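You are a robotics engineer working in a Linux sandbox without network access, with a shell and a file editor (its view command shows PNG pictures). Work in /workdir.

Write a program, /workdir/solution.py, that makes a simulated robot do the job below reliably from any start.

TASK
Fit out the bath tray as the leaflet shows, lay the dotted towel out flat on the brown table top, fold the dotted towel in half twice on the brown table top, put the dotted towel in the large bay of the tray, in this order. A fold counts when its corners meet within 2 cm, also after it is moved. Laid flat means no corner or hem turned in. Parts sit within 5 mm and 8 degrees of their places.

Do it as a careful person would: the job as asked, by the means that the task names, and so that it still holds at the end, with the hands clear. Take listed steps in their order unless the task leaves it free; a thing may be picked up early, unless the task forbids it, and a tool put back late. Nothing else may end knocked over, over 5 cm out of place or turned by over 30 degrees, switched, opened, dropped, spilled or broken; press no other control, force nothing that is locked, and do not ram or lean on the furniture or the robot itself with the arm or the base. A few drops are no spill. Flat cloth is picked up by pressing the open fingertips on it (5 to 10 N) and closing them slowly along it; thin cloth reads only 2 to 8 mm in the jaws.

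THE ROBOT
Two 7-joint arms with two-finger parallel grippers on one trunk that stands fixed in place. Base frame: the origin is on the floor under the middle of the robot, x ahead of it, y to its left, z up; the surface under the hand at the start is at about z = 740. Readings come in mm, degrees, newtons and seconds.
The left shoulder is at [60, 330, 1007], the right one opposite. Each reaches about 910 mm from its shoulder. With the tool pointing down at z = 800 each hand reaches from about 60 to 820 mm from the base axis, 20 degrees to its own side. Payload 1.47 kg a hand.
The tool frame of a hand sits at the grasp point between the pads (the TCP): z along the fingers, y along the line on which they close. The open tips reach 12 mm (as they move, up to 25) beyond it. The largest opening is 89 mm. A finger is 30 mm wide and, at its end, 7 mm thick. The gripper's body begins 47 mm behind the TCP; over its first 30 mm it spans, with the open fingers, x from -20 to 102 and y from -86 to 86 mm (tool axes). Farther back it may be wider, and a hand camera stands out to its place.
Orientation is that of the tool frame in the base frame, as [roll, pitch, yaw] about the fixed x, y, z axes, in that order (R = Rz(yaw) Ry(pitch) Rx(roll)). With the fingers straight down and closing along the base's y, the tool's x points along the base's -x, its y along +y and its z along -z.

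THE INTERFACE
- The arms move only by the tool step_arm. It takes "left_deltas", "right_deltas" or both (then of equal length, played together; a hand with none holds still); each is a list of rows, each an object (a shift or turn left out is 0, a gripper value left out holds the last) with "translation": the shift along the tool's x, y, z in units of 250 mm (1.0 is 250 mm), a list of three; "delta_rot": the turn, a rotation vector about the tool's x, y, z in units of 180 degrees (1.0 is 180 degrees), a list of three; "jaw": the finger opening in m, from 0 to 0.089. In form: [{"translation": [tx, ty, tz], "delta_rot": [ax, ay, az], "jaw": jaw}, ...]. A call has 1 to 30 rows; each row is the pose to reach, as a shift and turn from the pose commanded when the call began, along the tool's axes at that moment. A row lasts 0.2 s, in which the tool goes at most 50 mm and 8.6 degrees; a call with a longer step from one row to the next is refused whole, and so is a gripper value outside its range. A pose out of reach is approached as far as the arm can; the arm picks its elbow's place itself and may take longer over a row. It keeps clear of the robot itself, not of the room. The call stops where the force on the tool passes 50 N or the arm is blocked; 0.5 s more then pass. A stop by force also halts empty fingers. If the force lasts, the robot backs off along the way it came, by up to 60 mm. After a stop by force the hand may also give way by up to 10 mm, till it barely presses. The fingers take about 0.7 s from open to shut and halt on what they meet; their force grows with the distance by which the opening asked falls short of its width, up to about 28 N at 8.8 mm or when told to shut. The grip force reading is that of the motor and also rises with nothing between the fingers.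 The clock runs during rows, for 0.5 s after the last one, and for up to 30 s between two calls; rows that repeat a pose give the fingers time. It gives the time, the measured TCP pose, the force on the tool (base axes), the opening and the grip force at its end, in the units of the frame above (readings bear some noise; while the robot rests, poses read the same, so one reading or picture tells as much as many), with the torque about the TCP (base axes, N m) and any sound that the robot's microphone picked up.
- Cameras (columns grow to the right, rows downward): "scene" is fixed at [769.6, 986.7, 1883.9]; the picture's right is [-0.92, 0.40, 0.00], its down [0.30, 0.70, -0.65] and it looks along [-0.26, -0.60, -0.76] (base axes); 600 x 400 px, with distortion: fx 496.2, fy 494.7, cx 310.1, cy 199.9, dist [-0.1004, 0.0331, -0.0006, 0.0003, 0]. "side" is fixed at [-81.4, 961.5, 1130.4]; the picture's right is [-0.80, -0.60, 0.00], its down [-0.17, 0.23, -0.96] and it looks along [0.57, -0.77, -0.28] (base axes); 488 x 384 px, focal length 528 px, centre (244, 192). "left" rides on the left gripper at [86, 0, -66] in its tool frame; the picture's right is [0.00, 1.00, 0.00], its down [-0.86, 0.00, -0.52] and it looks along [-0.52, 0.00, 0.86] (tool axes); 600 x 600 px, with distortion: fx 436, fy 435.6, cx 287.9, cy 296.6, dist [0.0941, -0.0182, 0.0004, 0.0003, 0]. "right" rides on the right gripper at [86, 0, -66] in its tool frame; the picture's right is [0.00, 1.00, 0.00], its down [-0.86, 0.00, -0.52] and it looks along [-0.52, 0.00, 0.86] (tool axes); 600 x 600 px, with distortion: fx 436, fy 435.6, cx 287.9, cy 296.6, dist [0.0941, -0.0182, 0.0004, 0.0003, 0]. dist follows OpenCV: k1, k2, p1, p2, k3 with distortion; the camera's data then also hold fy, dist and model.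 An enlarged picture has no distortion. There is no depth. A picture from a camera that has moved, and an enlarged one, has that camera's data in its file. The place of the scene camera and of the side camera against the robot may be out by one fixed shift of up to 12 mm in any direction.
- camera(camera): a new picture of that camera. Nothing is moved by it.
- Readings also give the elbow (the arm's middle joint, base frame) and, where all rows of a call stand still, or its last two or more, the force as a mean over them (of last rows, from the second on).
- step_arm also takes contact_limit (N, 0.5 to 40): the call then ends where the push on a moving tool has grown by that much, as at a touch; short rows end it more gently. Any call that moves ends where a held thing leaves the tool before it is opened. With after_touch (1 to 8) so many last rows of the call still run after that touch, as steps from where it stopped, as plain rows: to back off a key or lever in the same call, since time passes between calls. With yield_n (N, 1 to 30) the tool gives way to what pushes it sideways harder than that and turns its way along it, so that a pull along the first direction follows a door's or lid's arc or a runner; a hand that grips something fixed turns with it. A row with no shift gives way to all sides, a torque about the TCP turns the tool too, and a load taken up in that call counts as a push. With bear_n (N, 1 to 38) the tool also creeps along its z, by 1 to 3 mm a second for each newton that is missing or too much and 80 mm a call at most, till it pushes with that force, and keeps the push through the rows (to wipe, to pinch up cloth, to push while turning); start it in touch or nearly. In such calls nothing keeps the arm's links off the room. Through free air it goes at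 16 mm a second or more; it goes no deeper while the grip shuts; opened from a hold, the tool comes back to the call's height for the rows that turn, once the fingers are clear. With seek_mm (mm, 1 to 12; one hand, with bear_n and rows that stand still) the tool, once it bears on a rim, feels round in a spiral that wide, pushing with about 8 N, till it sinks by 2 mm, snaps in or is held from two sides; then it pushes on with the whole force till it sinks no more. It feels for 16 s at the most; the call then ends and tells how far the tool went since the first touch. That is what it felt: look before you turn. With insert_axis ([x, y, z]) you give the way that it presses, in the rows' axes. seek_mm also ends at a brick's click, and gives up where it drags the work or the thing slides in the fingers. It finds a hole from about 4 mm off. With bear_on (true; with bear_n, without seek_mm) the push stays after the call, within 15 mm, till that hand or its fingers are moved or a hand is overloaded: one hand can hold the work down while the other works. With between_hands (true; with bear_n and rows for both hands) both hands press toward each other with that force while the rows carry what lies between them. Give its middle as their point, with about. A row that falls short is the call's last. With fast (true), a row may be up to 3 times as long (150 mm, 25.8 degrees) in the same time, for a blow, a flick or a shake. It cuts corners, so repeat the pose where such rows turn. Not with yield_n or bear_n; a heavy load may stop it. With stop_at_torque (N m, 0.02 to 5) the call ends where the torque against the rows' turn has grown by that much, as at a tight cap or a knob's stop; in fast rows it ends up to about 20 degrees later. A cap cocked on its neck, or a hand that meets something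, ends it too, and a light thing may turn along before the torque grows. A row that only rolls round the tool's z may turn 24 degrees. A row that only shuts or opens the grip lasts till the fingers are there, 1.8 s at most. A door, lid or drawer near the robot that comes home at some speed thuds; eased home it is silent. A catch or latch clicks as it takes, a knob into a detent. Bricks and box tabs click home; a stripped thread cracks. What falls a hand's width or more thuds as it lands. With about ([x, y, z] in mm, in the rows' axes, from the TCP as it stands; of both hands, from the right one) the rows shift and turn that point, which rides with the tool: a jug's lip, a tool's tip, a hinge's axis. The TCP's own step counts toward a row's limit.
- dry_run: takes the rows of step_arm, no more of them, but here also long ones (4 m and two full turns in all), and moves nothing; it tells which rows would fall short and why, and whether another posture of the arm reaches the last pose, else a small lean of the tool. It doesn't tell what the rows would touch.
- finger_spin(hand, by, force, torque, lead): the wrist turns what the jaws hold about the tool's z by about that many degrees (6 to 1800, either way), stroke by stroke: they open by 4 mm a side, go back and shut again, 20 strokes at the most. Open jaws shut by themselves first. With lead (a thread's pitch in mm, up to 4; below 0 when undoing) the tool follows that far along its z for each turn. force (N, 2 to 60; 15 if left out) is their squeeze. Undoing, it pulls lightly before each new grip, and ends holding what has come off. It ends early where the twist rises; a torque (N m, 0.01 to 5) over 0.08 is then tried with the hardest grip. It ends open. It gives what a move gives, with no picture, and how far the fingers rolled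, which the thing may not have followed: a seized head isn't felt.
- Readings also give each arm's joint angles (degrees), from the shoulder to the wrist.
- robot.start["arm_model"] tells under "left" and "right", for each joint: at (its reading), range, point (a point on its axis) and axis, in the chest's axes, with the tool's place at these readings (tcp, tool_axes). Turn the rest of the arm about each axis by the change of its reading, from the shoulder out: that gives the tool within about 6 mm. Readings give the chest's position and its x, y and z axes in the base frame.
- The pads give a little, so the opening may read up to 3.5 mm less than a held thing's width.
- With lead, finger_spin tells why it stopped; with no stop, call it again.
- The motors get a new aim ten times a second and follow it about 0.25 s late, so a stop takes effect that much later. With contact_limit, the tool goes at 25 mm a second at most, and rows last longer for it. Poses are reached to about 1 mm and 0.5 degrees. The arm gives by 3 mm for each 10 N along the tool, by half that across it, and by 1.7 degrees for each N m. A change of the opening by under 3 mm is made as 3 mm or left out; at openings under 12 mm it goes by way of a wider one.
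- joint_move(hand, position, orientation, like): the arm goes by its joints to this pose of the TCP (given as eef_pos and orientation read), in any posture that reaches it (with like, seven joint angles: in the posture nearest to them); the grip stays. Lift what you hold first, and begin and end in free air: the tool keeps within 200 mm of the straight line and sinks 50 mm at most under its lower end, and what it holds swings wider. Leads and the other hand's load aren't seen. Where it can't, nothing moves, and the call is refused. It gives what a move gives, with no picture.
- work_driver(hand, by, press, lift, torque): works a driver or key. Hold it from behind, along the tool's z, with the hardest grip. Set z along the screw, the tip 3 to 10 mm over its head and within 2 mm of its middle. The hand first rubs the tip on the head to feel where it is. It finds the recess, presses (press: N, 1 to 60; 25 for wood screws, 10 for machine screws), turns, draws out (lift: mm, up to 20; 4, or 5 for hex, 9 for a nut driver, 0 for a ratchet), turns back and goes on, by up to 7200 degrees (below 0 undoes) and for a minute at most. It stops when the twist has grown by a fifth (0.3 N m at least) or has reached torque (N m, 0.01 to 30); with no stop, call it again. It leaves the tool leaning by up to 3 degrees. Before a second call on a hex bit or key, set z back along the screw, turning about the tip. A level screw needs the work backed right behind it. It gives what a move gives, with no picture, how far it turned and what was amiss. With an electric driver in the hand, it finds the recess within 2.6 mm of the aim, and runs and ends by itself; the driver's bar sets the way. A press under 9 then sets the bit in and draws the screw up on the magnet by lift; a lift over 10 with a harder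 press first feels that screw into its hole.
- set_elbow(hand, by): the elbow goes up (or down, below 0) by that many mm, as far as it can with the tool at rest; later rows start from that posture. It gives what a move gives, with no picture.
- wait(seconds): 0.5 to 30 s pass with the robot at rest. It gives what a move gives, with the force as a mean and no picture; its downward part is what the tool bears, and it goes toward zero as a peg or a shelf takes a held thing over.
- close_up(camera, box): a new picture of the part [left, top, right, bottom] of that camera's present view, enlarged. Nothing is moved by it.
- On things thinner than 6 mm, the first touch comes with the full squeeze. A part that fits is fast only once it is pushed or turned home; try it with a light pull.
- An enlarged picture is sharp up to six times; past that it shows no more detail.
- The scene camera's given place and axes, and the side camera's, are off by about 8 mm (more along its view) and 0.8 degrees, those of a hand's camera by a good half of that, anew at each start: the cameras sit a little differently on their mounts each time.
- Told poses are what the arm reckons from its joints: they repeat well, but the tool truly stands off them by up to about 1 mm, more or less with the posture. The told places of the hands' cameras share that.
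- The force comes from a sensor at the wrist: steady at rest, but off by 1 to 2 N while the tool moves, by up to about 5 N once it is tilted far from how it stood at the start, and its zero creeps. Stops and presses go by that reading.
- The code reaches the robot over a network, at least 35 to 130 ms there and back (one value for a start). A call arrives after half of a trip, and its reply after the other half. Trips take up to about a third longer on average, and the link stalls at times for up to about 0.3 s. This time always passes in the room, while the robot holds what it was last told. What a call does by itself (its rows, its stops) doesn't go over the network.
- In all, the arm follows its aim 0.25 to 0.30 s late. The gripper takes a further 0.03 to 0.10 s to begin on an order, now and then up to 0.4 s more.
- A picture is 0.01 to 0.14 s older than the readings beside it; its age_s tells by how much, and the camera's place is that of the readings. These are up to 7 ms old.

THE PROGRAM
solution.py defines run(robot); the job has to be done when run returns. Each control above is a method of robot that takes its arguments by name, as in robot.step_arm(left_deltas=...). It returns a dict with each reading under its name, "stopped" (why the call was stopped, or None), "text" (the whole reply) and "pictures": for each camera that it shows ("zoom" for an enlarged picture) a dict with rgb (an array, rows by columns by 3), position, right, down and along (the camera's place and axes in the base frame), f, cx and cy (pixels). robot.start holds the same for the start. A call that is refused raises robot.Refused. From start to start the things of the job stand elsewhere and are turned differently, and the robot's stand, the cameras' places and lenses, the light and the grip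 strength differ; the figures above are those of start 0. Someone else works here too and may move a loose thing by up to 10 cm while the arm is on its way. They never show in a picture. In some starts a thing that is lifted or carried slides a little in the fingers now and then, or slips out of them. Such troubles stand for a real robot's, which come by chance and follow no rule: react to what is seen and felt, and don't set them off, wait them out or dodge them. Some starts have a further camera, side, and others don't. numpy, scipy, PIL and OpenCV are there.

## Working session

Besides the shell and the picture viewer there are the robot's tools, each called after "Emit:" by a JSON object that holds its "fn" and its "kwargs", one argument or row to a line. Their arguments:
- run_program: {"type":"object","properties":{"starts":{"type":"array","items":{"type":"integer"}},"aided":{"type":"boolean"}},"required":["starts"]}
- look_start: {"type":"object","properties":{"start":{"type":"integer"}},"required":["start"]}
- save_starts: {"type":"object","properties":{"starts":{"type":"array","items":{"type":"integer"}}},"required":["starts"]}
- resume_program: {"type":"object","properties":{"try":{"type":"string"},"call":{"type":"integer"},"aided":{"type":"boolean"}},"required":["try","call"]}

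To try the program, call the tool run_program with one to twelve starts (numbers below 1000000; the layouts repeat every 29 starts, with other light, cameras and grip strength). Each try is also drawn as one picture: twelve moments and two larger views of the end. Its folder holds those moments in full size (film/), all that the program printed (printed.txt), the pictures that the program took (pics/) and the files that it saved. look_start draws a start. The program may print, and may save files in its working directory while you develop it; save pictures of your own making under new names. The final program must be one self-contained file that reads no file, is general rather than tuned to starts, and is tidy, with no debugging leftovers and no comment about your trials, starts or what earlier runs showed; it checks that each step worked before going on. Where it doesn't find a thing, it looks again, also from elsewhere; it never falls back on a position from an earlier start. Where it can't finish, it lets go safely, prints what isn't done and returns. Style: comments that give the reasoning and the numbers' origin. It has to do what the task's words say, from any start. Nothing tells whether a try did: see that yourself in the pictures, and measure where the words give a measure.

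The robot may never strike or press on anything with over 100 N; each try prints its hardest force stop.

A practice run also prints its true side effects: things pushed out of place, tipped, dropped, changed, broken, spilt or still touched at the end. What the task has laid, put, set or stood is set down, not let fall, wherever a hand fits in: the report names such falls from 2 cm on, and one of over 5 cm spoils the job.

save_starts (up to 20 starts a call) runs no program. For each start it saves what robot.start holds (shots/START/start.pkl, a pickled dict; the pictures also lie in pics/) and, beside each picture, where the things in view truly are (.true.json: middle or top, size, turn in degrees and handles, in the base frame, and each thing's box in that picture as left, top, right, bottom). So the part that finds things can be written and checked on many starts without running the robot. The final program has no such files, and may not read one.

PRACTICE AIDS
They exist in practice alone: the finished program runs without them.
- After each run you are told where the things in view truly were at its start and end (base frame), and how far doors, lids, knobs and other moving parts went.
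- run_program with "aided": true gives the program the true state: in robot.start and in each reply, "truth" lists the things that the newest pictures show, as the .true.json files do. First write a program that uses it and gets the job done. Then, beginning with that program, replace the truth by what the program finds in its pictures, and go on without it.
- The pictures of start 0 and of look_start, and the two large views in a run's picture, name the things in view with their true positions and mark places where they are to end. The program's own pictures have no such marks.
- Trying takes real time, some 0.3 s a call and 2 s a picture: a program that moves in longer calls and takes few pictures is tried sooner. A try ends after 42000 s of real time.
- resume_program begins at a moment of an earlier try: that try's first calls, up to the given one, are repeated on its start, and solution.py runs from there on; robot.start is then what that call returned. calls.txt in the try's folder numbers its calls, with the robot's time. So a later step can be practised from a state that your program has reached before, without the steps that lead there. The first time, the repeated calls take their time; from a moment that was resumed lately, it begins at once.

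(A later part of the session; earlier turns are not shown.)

```bash
cd /workdir && cat src/a_rig.py src/b_models.py
```

```text
"""Fit out the bath tray, lay the dotted towel flat, fold it twice and stow it in the tray.

Everything is found with the two hand cameras: the fixed cameras stand anywhere in the room
and are often hidden by the arms. Lengths are in mm, angles in degrees, forces in N, and
places are in the base frame unless a comment says otherwise.
"""
import itertools

import cv2
import numpy as np
from scipy.optimize import least_squares
from scipy.spatial import cKDTree
from scipy.spatial.transform import Rotation

TABLE = 740.0                       # height of the table top, from the robot's description
SIDE = {'left': 1, 'right': -1}     # sign of y on each arm's own side
OTHER = {'left': 'right', 'right': 'left'}
UP = np.array([0.0, 0.0, 1.0])
OPEN = 89.0                         # the largest finger opening


class Trouble(Exception):
    """A step did not work; the caller looks again and tries anew."""


# ---------------------------------------------------------------------------------------------
# Geometry
# ---------------------------------------------------------------------------------------------

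def norm(vector):
    return np.linalg.norm(vector, axis=-1)


def unit(vector):
    vector = np.asarray(vector, float)
    return vector / (norm(vector)[..., None] + 1e-12)


def angle_of(vector):
    return np.degrees(np.arctan2(vector[1], vector[0]))


def toward(angle):
    """The level unit vector(s) at this angle from the base's x."""
    return np.stack([np.cos(np.radians(angle)), np.sin(np.radians(angle))], -1)


def wrap(angle, period=360):
    return (angle + period / 2) % period - period / 2


def turn(vector):
    """Rotation matrix for a rotation vector in degrees."""
    return cv2.Rodrigues(np.radians(np.asarray(vector, float)))[0]


def at_height(xy, z):
    """Level point(s), or the x and y of 3-D ones, put at height z."""
    xy = np.asarray(xy, float)[..., :2]
    return np.concatenate([xy, np.broadcast_to(z, xy.shape[:-1])[..., None]], -1)


def grid(*axes):
    return np.stack(np.meshgrid(*axes, indexing='ij'), -1).reshape(-1, len(axes)).astype(float)


# ---------------------------------------------------------------------------------------------
# The arms
#
# A pose is [x, y, z, heading, lean x, lean y]. The heading is the direction of the tool's -x
# (the way the hand camera looks) with the fingers down; the lean then tips the fingers toward
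# the base's x and y. Headings are not wrapped: they follow the last joint through its range.
# ---------------------------------------------------------------------------------------------

def tool_axes(pose):
    return turn([pose[5], -pose[4], 0]) @ turn(UP * pose[3]) @ np.diag([-1.0, 1.0, -1.0])


def pose_from(place, axes, near):
    """The pose with these tool axes whose heading is within half a turn of `near`."""
    lean = unit(axes[:2, 2]) * np.degrees(np.arccos(np.clip(-axes[2, 2], -1, 1)))
    heading = angle_of(-turn([-lean[1], lean[0], 0]) @ axes[:, 0])
    return np.array([*place, near + wrap(heading - near), *lean])


def shifted(pose, shift):
    return np.array([*(np.asarray(pose[:3]) + shift), *pose[3:]])


def lifted_to(pose, z):
    return np.array([pose[0], pose[1], z, *pose[3:]])


def tip_length(opening):
    """How far the tips reach past the TCP: they swing on 55 mm links, from 12 (open) to 25."""
    return np.sqrt(55 ** 2 - (opening / 2 - 9) ** 2) - 30


def shoulder(hand):
    return np.array([60.0, SIDE[hand] * 330.0, 1007.0])


def wrist_roll(hand, pose):
    """About the last joint's angle; it is 0 with the camera on the side away from the shoulder."""
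    return SIDE[hand] * (pose[3] - angle_of(pose[:3] - shoulder(hand))) - 180


def in_range(hand, pose):
    """The same pose, with the heading that lies within the last joint's one turn."""
    pose = np.array(pose, float)
    roll = wrist_roll(hand, pose)
    pose[3] += SIDE[hand] * (wrap(roll) - roll)
    return pose


def spare_reach(hand, pose):
    """How much farther the arm could stretch.

    From arm_model: the wrist's centre lies 247 behind the TCP and 76 to the shoulder's side of
    the tool's axis, and upper arm and forearm are 649 long together.
    """
    along = tool_axes(pose)[:, 2]
    back = shoulder(hand) - (pose[:3] - 247 * along)
    return 649 - norm(back - 76 * unit(back - along * (back @ along)))


def reachable(hand, pose):
    """Neither stretched out nor folded up, and 10 degrees short of the last joint's stops."""
    return 12 < spare_reach(hand, pose) < 505 and abs(wrist_roll(hand, pose)) < 165


class Arms:
    """Moves the hands through poses and keeps the latest readings."""

    def __init__(self, robot):
        self.robot = robot
        self.readings = robot.start

    def call(self, control, **arguments):
        try:
            reply = getattr(self.robot, control)(**arguments)
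        except self.robot.Refused as refusal:
            raise Trouble(f'{control} was refused: {refusal}') from refusal
        if 'left_eef_pos' in reply:
            self.readings = reply
        return reply

    def place(self, hand):
        return np.array(self.readings[hand + '_eef_pos'])

    def axes(self, hand):
        angles = self.readings[hand + '_orientation']
        return Rotation.from_euler('xyz', angles, degrees=True).as_matrix()

    def opening(self, hand):
        return self.readings[hand + '_gripper_width']

    def force(self, hand):
        return np.array(self.readings[hand + '_contact_force'])

    def pose(self, hand):
        roll = self.readings[hand + '_joint angles'][6]
        near = angle_of(self.place(hand) - shoulder(hand)) + SIDE[hand] * (180 + roll)
        return pose_from(self.place(hand), self.axes(hand), near)

    def row(self, hand, pose, opening):
        axes = self.axes(hand)
        spin = Rotation.from_matrix(axes.T @ tool_axes(pose)).as_rotvec() / np.pi
        row = {'translation': ((pose[:3] - self.place(hand)) @ axes / 250).tolist(),
               'delta_rot': spin.tolist()}
        if opening is not None:
            row['jaw'] = float(opening) / 1000
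        return row

    def play(self, paths, openings, **options):
        """Run one pose a row, 30 rows a call; gives the reason if the robot stopped early."""
        for first in range(0, len(openings), 30):
            part = slice(first, first + 30)
            rows = {hand + '_deltas': [self.row(hand, *aim)
                                       for aim in zip(path[part], openings[part])]
                    for hand, path in paths.items()}
            stopped = self.call('step_arm', **rows, **options)['stopped']
            if stopped:
                return stopped
        return None

    def glide(self, ways, step=45.0, opening=None, **options):
        """Move each hand in straight lines through its poses, the hands keeping in step.

        A row may go 50 mm and 8.6 degrees; the rest is room for the gap between the measured
        and the commanded pose.
        """
        ways = {hand: np.vstack([self.pose(hand), way]) for hand, way in ways.items()}
        legs = np.diff(list(ways.values()), axis=1)
        counts = np.maximum(norm(legs[..., :3]) / step,
                            (abs(legs[..., 3]) + norm(legs[..., 4:])) / 7.7).max(0)
        marks = np.concatenate([[0], np.cumsum(np.floor(counts) + 1)])
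        ticks = np.arange(1, marks[-1] + 1)
        paths = {hand: np.stack([np.interp(ticks, marks, column) for column in way.T], 1)
                 for hand, way in ways.items()}
        return self.play(paths, [opening] * len(ticks), **options)

    def move(self, ways, **options):
        """Glide, and insist on arriving."""
        stopped = self.glide(ways, **options)
        if stopped:
            raise Trouble(f'the move was stopped: {stopped}')
        for hand, way in ways.items():
            if norm(np.atleast_2d(way)[-1, :3] - self.place(hand)) > 12:
                raise Trouble(f'the {hand} hand fell short')

    def grip(self, opening, *hands):
        self.call('step_arm', **{hand + '_deltas': [{'jaw': opening / 1000}] for hand in hands})


# ---------------------------------------------------------------------------------------------
# The rigid things
#
# Each shape has its origin at its middle, x along its length and z up. Sizes were measured in
# pictures. A tint is log(red / green), log(blue / green) and the least log(green), all taken
# against the table's, which cancels a camera's colour cast.
# ---------------------------------------------------------------------------------------------

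WHITE = (-0.20, 0.12, 0.25)


def line(start, end, spacing=4.0):
    """Edge samples [x, y, z, direction] along a straight edge, clear of its ends."""
    start, end = np.array(start, float), np.array(end, float)
    count = max(int(norm(end - start) / spacing), 1)
    share = (np.arange(count)[:, None] + 1) / (count + 1)
    return np.hstack([start + share * (end - start), np.tile(unit(end - start), (count, 1))])


def rectangle(x0, x1, y0, y1, z, spacing=4.0):
    ring = [(x0, y0, z), (x1, y0, z), (x1, y1, z), (x0, y1, z)]
    return np.vstack([line(ring[k - 1], ring[k], spacing) for k in range(4)])


def circle(x, z, radius):
    angles = np.arange(0, 360, 15)
    return np.hstack([at_height(radius * toward(angles) + [x, 0], z),
                      at_height(toward(angles + 90), 0)])


def block_edges(block):
    (x0, y0, z0), (x1, y1, z1) = block
    posts = [line((x, y, z0), (x, y, z1)) for x in (x0, x1) for y in (y0, y1)]
    return np.vstack([rectangle(x0, x1, y0, y1, z0), rectangle(x0, x1, y0, y1, z1), *posts])


class Solid:
    """A shape made of square blocks, each given by its lowest and highest corner."""

    def __init__(self, name, size, tint, edges, blocks=(), period=180):
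        self.name, self.size, self.tint = name, np.array(size, float), tint
        self.edges, self.blocks, self.period = np.vstack(edges), np.array(blocks, float), period
        self.skin = grid(*[np.linspace(-s / 2, s / 2, int(s / 10) + 2) for s in size])
        self.skin = self.skin[(abs(self.skin) > self.size / 2 - 0.1).any(1)]

    def edges_from(self, eye):
        """The edge samples that no block hides from this eye point."""
        points = self.edges[:, :3]
        free = np.ones(len(points), bool)
        for low, high in self.blocks:
            walls = (np.array([low + 0.2, high - 0.2])[:, None] - points) / (eye - points + 1e-9)
            free &= walls.max(0).min(1) < np.maximum(walls.min(0).max(1), 0)
        return self.edges[free]


def bridge(name, length, plate, leg, tint, marks):
    """A plate 52 wide on two end legs, 50 high in all."""
    end, under = length / 2, 25 - plate
    blocks = [((-end, -26, under), (end, 26, 25)), ((-end, -26, -25), (leg - end, 26, under)),
              ((end - leg, -26, -25), (end, 26, under))]
    return Solid(name, (length, 52, 50), tint, [*map(block_edges, blocks), *marks], blocks)


class Bottle:
    """A round body with a sloping shoulder and a narrower cap."""
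    size = np.array([32.0, 32.0, 90.0])
    period = 0
    profile = ((-45, 16), (21, 16), (31, 10.5), (45, 10.5))     # height and radius

    def __init__(self, name, tint):
        self.name, self.tint = name, tint
        heights = np.linspace(-45, 45, 12)
        radii = np.interp(heights, *zip(*self.profile))
        self.skin = np.vstack([circle(0, z, radius)[::2, :3] for z, radius in zip(heights, radii)])

    def edges_from(self, eye):
        """The outline as seen from this eye point, and the rim of the end that faces it."""
        foot, shoulder_top, neck, top = self.profile
        edges = []
        for (z0, radius), (z1, _) in ((foot, shoulder_top), (neck, top)):
            graze = np.degrees(np.arccos(min(radius / (norm(eye[:2]) + 1e-9), 1)))
            if graze > 40:
                for side in radius * toward(angle_of(eye) + np.array([-graze, graze])):
                    edges.append(line((*side, z0), (*side, z1)))
        for z, radius in (foot, top):
            rim = circle(0, z, radius)
            edges.append(rim if eye[2] / z > 1 else rim[rim[:, :2] @ eye[:2] > radius ** 2])
        return np.vstack(edges)


HOLE_PITCH = 48.4
STAND = bridge('bottle stand', 149, 12, 8, None,
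               [circle(k * HOLE_PITCH, 25, 16.8) for k in (-1, 0, 1)])
DISH = bridge('soap dish', 87, 14, 7, (-0.40, 0.42, -1.5),
              [rectangle(-32.7, 32.7, -20.3, 20.3, 25)])
SOAP_BLOCK = ((-31.2, -18.7, -12), (31.2, 18.7, 12))    # a little small, for its rounded edges
SOAP = Solid('soap', (63, 38, 26), (-0.10, -0.35, 0.2), [block_edges(SOAP_BLOCK)], [SOAP_BLOCK])
GREEN = Bottle('green bottle', (-0.52, -0.19, -0.7))
PLAIN = Bottle('white bottle', WHITE)
ORANGE = Bottle('orange bottle', (0.18, -0.62, -0.4))

# The bays as x0, x1, y0, y1 in the tray's axes.
LONG_BAY, SMALL_BAY = (-28.3, 122.5, 81, 135), (-122.5, -34.3, 81, 135)
LARGE_BAY = (-122.5, 122.5, -135, 75)
TRAY = Solid('tray', (261, 286, 42), (-0.09, -0.10, 0.0),
             [rectangle(*bay, 21, 6) for bay in
              ((-130.5, 130.5, -143, 143), LONG_BAY, SMALL_BAY, LARGE_BAY)], period=360)


class Thing:
    """A shape at a place; `score` is how well a picture bore that out, from 0 to 1."""

    def __init__(self, shape, centre, axes, score=0.0):
        self.shape, self.centre, self.axes = shape, np.array(centre, float), axes
        self.score = score

    @classmethod
    def on_table(cls, shape, xy, axes):
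        return cls(shape, at_height(xy, TABLE + abs(axes[2]) @ shape.size / 2), axes)

    @property
    def yaw(self):
        return angle_of(self.axes[:, 0])

    @property
    def skin(self):
        return self.world(self.shape.skin)

    def world(self, points):
        return self.centre + np.asarray(points) @ self.axes.T

    def local(self, points):
        return (points - self.centre) @ self.axes

    def moved(self, shift, spin=(0, 0, 0)):
        return Thing(self.shape, self.centre + shift, turn(spin) @ self.axes, self.score)
```

```bash
cd /workdir && cat src/c_vision.py
```

```text
# ---------------------------------------------------------------------------------------------
# Pictures
# ---------------------------------------------------------------------------------------------

LENS = np.array([86.0, 0.0, -66.0])     # the hand camera's place in the tool's axes


def tones(rgb):
    """log(red / green), log(blue / green) and log(green); the 8 tames the grain in the dark."""
    red, green, blue = np.moveaxis(np.log(np.maximum(rgb, 0) + 8), -1, 0)
    return np.stack([red - green, blue - green, green], -1)


def blur(image, sigma):
    return cv2.GaussianBlur(image.astype(np.float32), (0, 0), sigma)


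def disc(radius):
    width = 2 * int(round(radius)) + 1
    return cv2.getStructuringElement(cv2.MORPH_ELLIPSE, (width, width))


def fill_hull(mask, pixels, value):
    hull = cv2.convexHull(np.clip(np.round(pixels), -5000, 5000).astype(np.int32))
    cv2.fillConvexPoly(mask, hull, value)


def sample(image, pixels):
    """The image's values at these (column, row) places, which must have three dimensions."""
    pixels = pixels.astype(np.float32)
    return cv2.remap(image, pixels[..., 0], pixels[..., 1], cv2.INTER_LINEAR)


class Camera:
    """What is learnt about one hand's camera as the job goes on."""

    def __init__(self):
        self.mount = np.zeros(6)    # shift and turn from its told place, in its own axes
        self.table_tones = None


class View:
    """One hand-camera picture, with the hand's own fingers masked out."""

    def __init__(self, picture, camera, place, axes, opening):
        self.picture, self.camera = picture, camera
        self.rgb = picture['rgb'].astype(np.float32)
        self.told_axes = np.array([picture['right'], picture['down'], picture['along']]).T
        self.open_sight = np.zeros(self.rgb.shape[:2], np.uint8)
        self.open_sight[3:-25, 3:-3] = 255      # the palm may show in the lowest rows
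        tip = tip_length(opening)
        finger = np.vstack([grid((-18, 18), (-2, 11), [tip + 3]),
                            grid((-20, 20), (-2, 42), [tip - 62])]) + [0, opening / 2, 0]
        for side in (-1, 1):
            fill_hull(self.open_sight, self.project(place + finger * [1, side, 1] @ axes.T), 0)

    @property
    def eye(self):
        return self.picture['position'] + self.told_axes @ self.camera.mount[:3]

    def project(self, points):
        """Array indices (column, row) of points, by OpenCV's lens model."""
        lens = self.picture
        seen = (points - self.eye) @ (self.told_axes @ turn(self.camera.mount[3:]))
        x, y = np.moveaxis(seen[..., :2] / np.maximum(seen[..., 2:], 1), -1, 0)
        k1, k2, p1, p2 = lens.get('dist', [0] * 5)[:4]
        r2 = np.minimum(x * x + y * y, 2)   # farther out the polynomial would fold back
        gain = 1 + k1 * r2 + k2 * r2 * r2 + 2 * (p1 * y + p2 * x)
        return np.stack([lens['f'] * (x * gain + p2 * r2) + lens['cx'],
                         lens.get('fy', lens['f']) * (y * gain + p1 * r2) + lens['cy']], -1) - 0.5

    def sight(self, covers=()):
        """The part of the picture that neither the fingers nor these point clouds hide."""
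        mask = self.open_sight.copy()
        for points in covers:
            fill_hull(mask, self.project(points), 0)
        return cv2.erode(mask, disc(3))

    def pixel_size(self, point):
        return norm(point - self.eye) / self.picture['f']


class Plan:
    """A view redrawn from straight above, true to scale at height z; columns run along x."""

    def __init__(self, view, low, high, z, step, covers=()):
        self.view, self.low, self.z, self.step = view, np.array(low[:2], float), z, step
        x, y = np.meshgrid(np.arange(low[0], high[0], step), np.arange(low[1], high[1], step))
        self.xy = np.stack([x, y], -1)
        pixels = view.project(at_height(self.xy, z))
        coarser = step / view.pixel_size(at_height(view.eye, z))
        self.rgb = sample(blur(view.rgb, 0.35 * coarser) if coarser > 1.5 else view.rgb, pixels)
        self.seen = sample(view.sight(covers), pixels) == 255
        self.tones = tones(self.rgb) - view.camera.table_tones

    def likeness(self, tint):
        """From 0 to 1; the purer a tint, the more it varies with shade and gloss."""
        spread = 0.05 + 0.3 * norm(tint[:2])
        hue = np.exp(-0.5 * (norm(self.tones[..., :2] - tint[:2]) / spread) ** 2)
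        return hue * np.clip((self.tones[..., 2] - tint[2]) / 0.2, 0, 1) * self.seen

    def edge_field(self):
        """Cosine and sine of twice each edge's normal, fading out below 3 % of contrast a cell.

        Faint edges count nearly as much as stark ones: the stand is as brown as the table.
        """
        logs = blur(np.log(self.rgb + 8), 0.7)
        dy, dx = np.gradient(logs, axis=(0, 1))
        xx, yy, xy = (dx * dx).mean(-1), (dy * dy).mean(-1), (dx * dy).mean(-1)
        weight = self.seen / (xx + yy + 0.03 ** 2)
        return blur(np.stack([(xx - yy) * weight, 2 * xy * weight], -1), 0.7)

    def cast(self, points):
        """Where points at other heights appear on this plan, as (column, row)."""
        eye = self.view.eye
        shadows = eye + (points - eye) * ((self.z - eye[2]) / (points[..., 2:] - eye[2]))
        return (shadows[..., :2] - self.low) / self.step


# ---------------------------------------------------------------------------------------------
# Finding and measuring rigid things
# ---------------------------------------------------------------------------------------------

def visible_edges(view, thing, top_only=False):
    edges = thing.shape.edges_from(thing.local(view.eye))
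    if top_only:
        heights = thing.world(edges[:, :3])[:, 2]
        return edges[heights > heights.max() - 8]
    return edges


def search(view, guess, radius, swing, step=None, covers=()):
    """The best match of edges and tint within `radius` (in x and y) and `swing` of the guess.

    Only the top face keeps its look over a long way, so a wide search uses nothing else.
    """
    wide = np.max(radius) > 60
    shape = guess.shape
    step = step or max(view.pixel_size(guess.centre), 0.7)
    span = norm(guess.skin[:, :2] - guess.centre[:2]).max()
    z = guess.skin[:, 2].max() if wide else guess.centre[2]
    slant = norm((guess.centre - view.eye)[:2]) / (view.eye[2] - guess.skin[:, 2].max())
    half = int((span + 8 + (0 if wide else min(slant + 0.3, 2) * shape.size[2] * 0.6)) / step)
    margin = np.add(radius, (half + 0.5) * step)
    plan = Plan(view, guess.centre[:2] - margin, guess.centre[:2] + margin, z, step, covers)
    tinted = (plan.likeness(shape.tint) - 0.4) * plan.seen if shape.tint else 0 * plan.seen
    field = np.dstack([plan.edge_field(), tinted]).astype(np.float32)
    corner = (guess.centre[:2] - plan.low) / step - half
    # Turns so fine that the thing's ends are never more than about a cell and a half out.
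    turns = np.linspace(-swing, swing, 2 * int(np.ceil(np.radians(swing) * span / step / 3)) + 1)
    best = Thing(shape, guess.centre, guess.axes, -1.0)
    for spin in turns:
        trial = guess.moved(0, UP * spin)
        edges = visible_edges(view, trial, wide)
        cells = plan.cast(trial.world(edges[:, :3])) - corner
        runs = plan.cast(trial.world(edges[:, :3] + edges[:, 3:])) - corner - cells
        stamp = np.zeros((2 * half + 1, 2 * half + 1, 3), np.float32)
        columns, rows = np.clip(np.round(cells).astype(int), 0, 2 * half).T
        np.add.at(stamp, (rows, columns), at_height(-toward(2 * angle_of(runs.T)), 0) / len(rows))
        body = np.zeros(stamp.shape[:2], np.uint8)
        fill_hull(body, cells, 1)
        stamp[..., 2] = body / max(body.sum(), 1)
        _, score, _, spot = cv2.minMaxLoc(cv2.matchTemplate(field, stamp, cv2.TM_CCORR))
        if score > best.score:
            best = trial.moved(at_height((spot - corner) * step, 0))
            best.score = score
    return best


class Sighting:
    """Where a thing's edges really lie in a view, each sought within `reach` mm of its place."""

    def __init__(self, view, thing, reach, covers=()):
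        self.view, self.thing = view, thing
        # Feet are blurred by their shadow, so a sharp top face is measured alone.
        edges = visible_edges(view, thing, thing.shape in (STAND, DISH) and thing.axes[2, 2] > 0.99)
        points = thing.world(edges[:, :3])
        pixels = view.project(points)
        runs = unit(view.project(thing.world(edges[:, :3] + edges[:, 3:])) - pixels)
        normals = runs[:, ::-1] * [1, -1]
        span = max(reach / view.pixel_size(thing.centre), 2.0)
        steps = np.arange(-span - 1.5, span + 1.6, 0.5)
        probes = pixels[:, None] + steps[:, None] * normals[:, None]
        profile = np.mean([sample(view.rgb, probes + k * runs[:, None]) for k in range(-3, 4)], 0)
        contrast = (profile[:, 4:] - profile[:, :-4]) / (profile.mean(1, keepdims=True) + 8)
        contrast, steps = norm(contrast) / np.sqrt(3), steps[2:-2]
        peak = (contrast * np.exp(-0.5 * (steps / span) ** 2))[:, 1:-1].argmax(1) + 1
        before, top, after = (contrast[np.arange(len(peak)), peak + k] for k in (-1, 0, 1))
        fine = (after - before) / np.maximum(2 * top - before - after, 1e-6) / 4
        in_sight = sample(view.sight(covers), pixels[None])[0] == 255
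        good = in_sight & (top > 0.04) & (abs(fine) < 0.7)
        self.share_in_sight = in_sight.mean()
        self.points, self.normals = edges[good, :3], normals[good]
        self.pixels = (pixels + (steps[peak] + fine)[:, None] * normals)[good]

    def misses(self, thing):
        """How many pixels each edge would be off if the thing stood so."""
        return ((self.view.project(thing.world(self.points)) - self.pixels) * self.normals).sum(1)


RESTING = (30, 30, 1e-3, 1e-3, 1e-3, 10)    # how far x, y, z and the three turns may be out


def adjust(sightings, things, freedom=RESTING, camera=None):
    """Fit the things, and a camera's mount if given, to all sightings at once."""
    mount_spread = np.array([4, 4, 4, 0.4, 0.4, 0.4])       # from the robot's description

    def placed(values):
        changes = values[6:].reshape(-1, 6) * freedom
        return {thing.shape: thing.moved(change[:3], change[3:])
                for thing, change in zip(things, changes)}

    def errors(values):
        if camera:
            camera.mount = values[:6] * mount_spread
        trial = placed(values)
        misses = np.concatenate([each.misses(trial[each.thing.shape]) for each in sightings])
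        # An edge more than a pixel off is most likely another edge, and counts ever less.
        return np.concatenate([np.sign(misses) * np.sqrt(np.log1p((misses / 0.7) ** 2)), values])

    start = np.zeros(6 + 6 * len(things))
    if camera:
        start[:6] = camera.mount / mount_spread
    values = least_squares(errors, start, x_scale='jac', max_nfev=20).x
    errors(values)
    return list(placed(values).values())


def measure(view, thing, freedom=RESTING, covers=()):
    """Refine a close guess, and score it as a search would."""
    for reach in (2.0, 1.0):
        thing, = adjust([Sighting(view, thing, reach, covers)], [thing], freedom)
    thing.score = search(view, thing, 1, 0, covers=covers).score
    return thing
```

```bash
cd /workdir && cat src/d_scene.py src/e_cell.py
```

```text
def confirm(view, guess, radius, covers=(), freedom=RESTING):
    """Measure a thing that is about where it is thought to be."""
    thing = search(view, guess, radius, 4 if guess.shape.period else 0, covers=covers)
    return measure(view, thing, freedom, covers)


def seek(view, shape, rests, low, high, covers):
    """The best match for a part that lies between `low` and `high`, resting in one of the ways."""
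    low, high = np.maximum(low, view.eye[:2] - 380), np.minimum(high, view.eye[:2] + 380)
    if (high - low).min() < 130:
        return None
    found = []
    for rest in rests:
        guess = Thing.on_table(shape, (low + high) / 2, rest)
        swing = shape.period / 2 if abs(rest[2, 2]) > 0.99 else 180
        if shape.tint is None:
            found.append(search(view, guess, (high - low) / 2, swing, 1.6, covers))
            continue
        plan = Plan(view, low, high, guess.centre[2], 2, covers)
        tinted = plan.likeness(shape.tint) * ~dotted_ground(plan)
        patches = blur(tinted, 4) - 0.8 * blur(tinted, 20)      # of a part's size, not a wall's
        for _ in range(4):
            _, peak, _, spot = cv2.minMaxLoc(patches)
            if peak > 0.12:
                guess = Thing.on_table(shape, plan.xy[spot[::-1]], rest)
                found.append(search(view, guess, 45, swing, 1.3, covers))
                cv2.circle(patches, spot, 25, 0, -1)
    found = sorted(found, key=lambda thing: -thing.score)[:3]
    found = [confirm(view, thing, 6, covers) for thing in found]
    return max(found, key=lambda thing: thing.score, default=None)


def dots_of(plan):
    """Mask of the towel's navy dots: round, some 6.5 across, and set in white."""
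    red = plan.tones[..., 0] + plan.tones[..., 2]
    ground = cv2.morphologyEx(red.astype(np.float32), cv2.MORPH_CLOSE, disc(5.5 / plan.step))
    dark = ((ground - red > 0.55) & (ground > -0.3) & plan.seen).astype(np.uint8)
    count, labels, stats, _ = cv2.connectedComponentsWithStats(dark, connectivity=4)
    cells = np.maximum(stats[:, cv2.CC_STAT_AREA], 1)
    blueness = np.bincount(labels.ravel(), (plan.tones[..., 1] - plan.tones[..., 0]).ravel(), count)
    good = (cells * plan.step ** 2 > 6) & (cells * plan.step ** 2 < 160) & (blueness / cells > 0.5)
    return good[labels] & (dark > 0)


def dotted_ground(plan):
    """Where dots lie thick, as only on the towel: they cover a sixth of it."""
    return blur(dots_of(plan), 9 / plan.step) > 0.06


def find_leaflet(views, low, high, covers):
    """Points on the leaflet, a 420 wide board that leans back from a foot plate 193 deep.

    It is found by its lower edge: a step from dark to pale of just that length, with paper
    behind it and the redder table in front of it and beside it.
    """
    step, half = 3.0, 90
    field = 0
    for view in views:
        plan = Plan(view, low - half * step, high + half * step, TABLE + 2, step, covers)
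        blue = plan.tones[..., 1] + plan.tones[..., 2]
        pale = np.clip((blue - blur(blue, 4)) / 0.2, -1, 1)
        paper = np.clip((-0.08 - blur(plan.tones[..., 0], 1)) / 0.04, -1, 1)
        seen = plan.seen & ~dotted_ground(plan) & ((plan.xy > low) & (plan.xy < high)).all(-1)
        field = field + np.dstack([pale, paper, seen]) * seen[..., None]
    field = (field[..., :2] / np.maximum(field[..., 2:], 1)).astype(np.float32)
    cells = np.stack(np.meshgrid(*[np.arange(-half, half + 1) * step] * 2), -1)
    best = (1.2, None, None)
    for yaw in np.arange(-36, 37, 1.5):
        back, aside = cells @ toward(yaw), abs(cells @ toward(yaw + 90))
        edge = np.sign(back) * (abs(back) < 8) * (aside < 210)
        board = (back > 0) & (back < 12) & (aside < 210)
        around = (abs(back) < 12) & (aside < 260) & ~board
        stamp = np.dstack([edge / abs(edge).sum(), board / board.sum() - around / around.sum()])
        match = cv2.matchTemplate(field, stamp.astype(np.float32), cv2.TM_CCORR)
        _, score, _, spot = cv2.minMaxLoc(match)
        if score > best[0]:
            best = (score, plan.low + np.add(spot, half) * step, yaw)
    _, foot, yaw = best
    if foot is None:
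        return None
    share, across = grid(np.linspace(0, 1, 22), np.linspace(-212, 212, 30)).T
    board = np.stack([share * 155, across, share * 265], 1)
    plate = np.stack([share * 193, across, 0 * share], 1)
    return np.vstack([board, plate]) @ turn(UP * yaw).T + at_height(foot, TABLE)


def find_table_edge(views, farthest):
    """x of the table's near edge: the last long, straight edge across, short of `farthest`."""
    votes, seen = 0, 0
    for view in views:
        plan = Plan(view, (120, -480), (farthest, 480), TABLE, 2)
        votes = votes + cv2.dilate(plan.edge_field()[..., 0], disc(1)).sum(0)
        seen = seen + plan.seen.sum(0)
    votes = votes / np.maximum(seen, 100)
    if votes.max() < 0.2:
        return None
    return plan.xy[0, np.flatnonzero(votes > 0.65 * votes.max())[-1], 0]


# ---------------------------------------------------------------------------------------------
# What stands where, and how to move and look among it
# ---------------------------------------------------------------------------------------------

PARTS = (SOAP, DISH, GREEN, ORANGE, PLAIN, STAND)   # easiest first: each one found is masked out
UPRIGHT = [np.eye(3)]

# Camera places and forward leans from which the hands see the table, well above the leaflet.
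LOOKOUTS = {'left': [((520, 330, 1220), 20), ((740, 420, 1200), 26), ((700, 160, 1200), 26)],
            'right': [((520, -330, 1220), 20), ((720, -200, 1200), 32)]}
MORE_LOOKOUTS = {'left': [((430, 520, 1150), 20), ((430, 120, 1150), 20), ((760, 300, 1120), 42)],
                 'right': [((500, -60, 1150), 20), ((620, -480, 1150), 26)]}


def is_sure(thing):
    """True matches score about 0.6 by their edges and as much again by their tint."""
    return thing is not None and thing.score > (0.72 if thing.shape.tint else 0.38)


def camera_pose(hand, eye, heading, lean):
    """The pose that puts the hand's camera at `eye`."""
    pose = np.array([*eye, heading, *lean], float)
    return in_range(hand, shifted(pose, -tool_axes(pose) @ LENS))


def hand_blocks(opening):
    """Blocks round the fingertips, fingers, knuckles, body with camera, and wrist (tool axes)."""
    tip, half = tip_length(opening), opening / 2
    return np.array([[(-15, -half - 12, tip - 40), (15, half + 12, tip)],
                     [(-18, -half - 22, tip - 50), (18, half + 22, tip - 40)],
                     [(-20, -half - 42, -110), (20, half + 42, tip - 50)],
                     [(-25, -55, -110), (102, 55, -47)],
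                     [(-75, -55, -300), (60, 55, -110)]])


def clearance(pose, opening, points):
    """The least gap between the hand and these points, or between its body and the table."""
    axes, blocks = tool_axes(pose), hand_blocks(opening)
    local = (points - pose[:3]) @ axes
    outside = np.maximum(blocks[:, :1] - local, local - blocks[:, 1:])
    lowest = pose[2] + (blocks[1:] * axes[2]).min(1).sum(1).min()
    return min(norm(np.maximum(outside, 0)).min(initial=500), lowest - TABLE)


class Cell(Arms):
    """The robot with its picture of the table."""

    def __init__(self, robot):
        super().__init__(robot)
        self.cameras = {hand: Camera() for hand in SIDE}
        self.things = {}                    # by shape, as last seen
        self.loads = {}                     # by hand: the part it holds, in the tool's axes
        self.leaflet = np.empty((0, 3))
        self.heap = np.empty((0, 3))        # points over the crumpled towel
        self.table_edge = None

    # Moving ------------------------------------------------------------------------------------

    def obstacles(self, *but):
        skins = [thing.skin for shape, thing in self.things.items() if shape not in but]
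        return np.vstack([self.leaflet, *skins])

    def load_at(self, hand, pose):
        load, axes = self.loads[hand], tool_axes(pose)
        return Thing(load.shape, pose[:3] + axes @ load.centre, axes @ load.axes)

    def routes(self, start, goal):
        """Ways from one pose to another: straight, then ever higher and nearer to the robot."""
        yield [goal]
        for back, rise in itertools.product((0, 100, 200), (0, 45, 90, 150)):
            height = max(start[2], goal[2]) + rise
            first, last = lifted_to(start, height), lifted_to(goal, height)
            middle = (first[:3] + last[:3]) / 2 - [back, 0, 0]
            detour = [np.array([*middle, *end[3:]]) for end in (first, last)] if back else []
            yield [first, *detour, last, goal]
            if detour:
                yield [*detour, goal]

    def travel(self, hand, goal, opening=None):
        """Go through free air, by the first route that keeps the hand and its load clear."""
        points = np.vstack([self.obstacles(), self.heap])
        tree = cKDTree(points)
        widest = max(self.opening(hand), opening or 0)

        def gap(pose):
            if not 2 < spare_reach(hand, pose) < 518 or abs(wrist_roll(hand, pose)) > 175:
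                return -50.0
            load = tree.query(self.load_at(hand, pose).skin)[0].min() if hand in self.loads else 99
            return min(clearance(pose, widest, points), load, 20)

        start = self.pose(hand)
        enough = min(max(gap(start), 3), gap(goal)) - 2
        best = (0, None)
        for route in self.routes(start, goal):
            poses = [pose for a, b in zip([start, *route], route)
                     for pose in np.linspace(a, b, int(abs(b - a).max() / 20) + 2)[1:]]
            best = max(best, (min(map(gap, poses)), route), key=lambda pair: pair[0])
            if best[0] >= enough:
                break
        if best[1] is None:
            raise Trouble(f'there is no clear way for the {hand} hand')
        self.move({hand: best[1]}, opening=opening)

    def park(self, hand):
        """Wait out on the arm's own side, out of the other hand's way and sight."""
        bearing = SIDE[hand] * 35
        roll = np.clip(wrist_roll(hand, self.pose(hand)), -120, 120)
        place = at_height(shoulder(hand)[:2] + 370 * toward(bearing), 1020)
        if norm(place - self.place(hand)) > 20:
            self.travel(hand, np.array([*place, bearing + SIDE[hand] * (180 + roll), 0, 0]), OPEN)

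    # Looking -----------------------------------------------------------------------------------

    def look(self, hand):
        camera = self.cameras[hand]
        picture = self.call('camera', camera=hand)['pictures'][hand]
        view = View(picture, camera, self.place(hand), self.axes(hand), self.opening(hand))
        if camera.table_tones is None:
            # The upper half of the first view is mostly table, and what lies on it is paler.
            pixels = tones(blur(view.rgb[:300], 2)).reshape(-1, 3)
            camera.table_tones = np.median(pixels[pixels[:, 2] < np.quantile(pixels[:, 2], 0.7)], 0)
        return view

    def look_from(self, hand, eye, lean):
        self.travel(hand, camera_pose(hand, eye, 180, (lean, 0)), OPEN)
        return self.look(hand)

    def look_at(self, hand, point, distance, heading, slant=31):
        """View a point from about this heading, `slant` degrees off the vertical."""
        points = np.vstack([self.obstacles(), self.heap])
        changes = grid(np.arange(-180, 180, 15), (0, -15, 15, -30), (0, 60, 120))
        for spin, tip, farther in sorted(changes, key=lambda change: abs(change) @ [1, 2, 0.5]):
            ahead = toward(heading + spin)
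            way = toward(slant + tip)
            eye = point - (distance + farther) * np.array([*ahead * way[1], -way[0]])
            pose = camera_pose(hand, eye, heading + spin, ahead * (slant + tip - 31))
            if reachable(hand, pose) and clearance(pose, OPEN, points) > 20:
                self.travel(hand, pose, OPEN)
                return self.look(hand)
        raise Trouble(f'the {hand} hand cannot get a view of {np.round(point)}')

    def covers(self, shape):
        """What may hide part of this shape from a camera above."""
        top = self.things[shape].skin[:, 2].max() if shape in self.things else TABLE
        others = [thing.skin for thing in self.things.values() if thing.shape is not shape]
        loads = [self.load_at(hand, self.pose(hand)).skin for hand in self.loads]
        return [skin for skin in others if skin[:, 2].max() > top + 3] + loads

    def recheck(self, view, shape):
        """Update a thing from this view, as it may have been moved; tells if it was found."""
        guess, covers = self.things[shape], self.covers(shape)
        thing = confirm(view, guess, 15, covers)
        if not is_sure(thing):
            swing = min(shape.period / 2, 45) if abs(guess.axes[2, 2]) > 0.99 else 45
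            for radius in (130, 40):
                guess = search(view, guess, radius, swing, 1.3, covers)
            thing = confirm(view, guess, 8, covers)
        if is_sure(thing):
            self.things[shape] = thing
        return is_sure(thing)

    def spot(self, views, shape, rests):
        """Search the table in these views for a part; tells if it was found."""
        self.things.pop(shape, None)
        low, high = np.array([self.table_edge, -700]), np.array([self.table_edge + 690, 740])
        covers = self.covers(shape) + [self.leaflet] * bool(len(self.leaflet))
        found = [seek(view, shape, rests, low, high, covers) for view in views]
        if any(map(is_sure, found)):
            self.things[shape] = max(filter(is_sure, found), key=lambda thing: thing.score)
        return shape in self.things

    def calibrate(self, hand, views, shapes):
        """Find how the camera truly sits on the hand: things stay put while the hand turns."""
        sightings = []
        for view in views:
            for shape in shapes:
                covers = self.covers(shape)
                if Sighting(view, self.things[shape], 1).share_in_sight > 0.3:
                    thing = confirm(view, self.things[shape], 30, covers)
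                    if is_sure(thing):
                        sightings.append(Sighting(view, thing, 2.5, covers))
            for _ in range(2 * bool(sightings)):
                things = [self.things[shape] for shape in shapes]
                self.things.update(zip(shapes, adjust(sightings, things, camera=view.camera)))
                sightings = [Sighting(each.view, self.things[each.thing.shape], 1.2,
                                      self.covers(each.thing.shape)) for each in sightings]

    def circle_over(self, hand, point, distance):
        """Views of one point from headings that lie far apart."""
        bearing = angle_of(point - shoulder(hand))
        return [self.look_at(hand, point, distance, bearing + SIDE[hand] * (180 + roll))
                for roll in (-140, -70, 10)]

    def survey(self):
        """Find the tray, the table's edge, the leaflet and the parts, and calibrate the cameras."""
        self.move({hand: lifted_to(self.pose(hand), 1100) for hand in SIDE}, opening=OPEN)
        views = {hand: [] for hand in SIDE}
        for hand in sorted(SIDE, key=lambda hand: SIDE[hand] * self.place(hand)[1]):
            eye, lean = LOOKOUTS[hand][0]
            pose = camera_pose(hand, eye, 180, (lean, 0))
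            angles = Rotation.from_matrix(tool_axes(pose)).as_euler('xyz', degrees=True)
            # By the joints, so that both arms begin elbow up with the last joint mid-range.
            self.call('joint_move', hand=hand, position=pose[:3].tolist(),
                      orientation=angles.tolist(), like=[0, -20, 0, 90, 0, 70, 0])
        for hand in ('right', 'left'):
            views[hand] = [self.look_from(hand, *lookout) for lookout in LOOKOUTS[hand]]
        self.find_tray(views['right'])
        tray = self.things[TRAY]
        every = views['left'] + views['right']
        nearest = tray.skin[:, 0].min()
        self.table_edge = find_table_edge(every, nearest - 20) or nearest
        self.find_leaflet(every)
        for shape in PARTS:
            self.spot(views['left'], shape, UPRIGHT)
        self.note_heap(every)

        parts = [shape for shape in PARTS if shape in self.things]
        if parts:
            handy = min((self.things[shape].centre for shape in parts),
                        key=lambda centre: norm(centre[:2] - (480, 330)))
            self.calibrate('left', views['left'] + self.circle_over('left', handy, 290), parts)
        self.park('left')
        self.calibrate('right', self.circle_over('right', tray.world([0, 80, 21]), 215), [TRAY])
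        self.find_leaflet(every)
        self.note_heap(every)

    def find_tray(self, views):
        more = (self.look_from('right', *lookout) for lookout in MORE_LOOKOUTS['right'])
        for view in itertools.chain(views, more):
            tray = search(view, Thing.on_table(TRAY, view.eye, UPRIGHT[0]), 240, 180, 3)
            self.things[TRAY] = confirm(view, tray, 12)
            if is_sure(self.things[TRAY]):
                return self.calibrate('right', [view], [TRAY])
        raise Trouble('the tray was not found')

    def find_leaflet(self, views):
        low, high = np.array([self.table_edge, -600]), np.array([self.table_edge + 690, 600])
        more = ([self.look_from(hand, *lookout) for lookout in MORE_LOOKOUTS[hand]]
                for hand in SIDE)
        for extra in itertools.chain([[]], more):
            views += extra
            leaflet = find_leaflet(views, low, high, [self.things[TRAY].skin])
            if leaflet is not None:
                self.leaflet = leaflet
                return
        raise Trouble('the leaflet was not found')

    def note_heap(self, views):
        """Mark where the crumpled towel lies: it rises to some 70 mm in its middle."""
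        votes = 0
        for view in views:
            plan = Plan(view, (self.table_edge, -600), (1000, 600), TABLE + 15, 1.5, [self.leaflet])
            votes = votes + plan.seen * (dotted_ground(plan) - 0.45)
        count, labels, stats, _ = cv2.connectedComponentsWithStats((votes > 0).astype(np.uint8))
        if count > 1:
            towel = labels == 1 + stats[1:, cv2.CC_STAT_AREA].argmax()
            towel = cv2.morphologyEx(towel.astype(np.uint8), cv2.MORPH_CLOSE, disc(14))
            depth = cv2.distanceTransform(cv2.dilate(towel, disc(3)), cv2.DIST_L2, 3)[::7, ::7]
            heights = TABLE + np.minimum(10 + 1.5 * plan.step * depth, 70)
            self.heap = at_height(plan.xy[::7, ::7], heights)[depth > 0]
```

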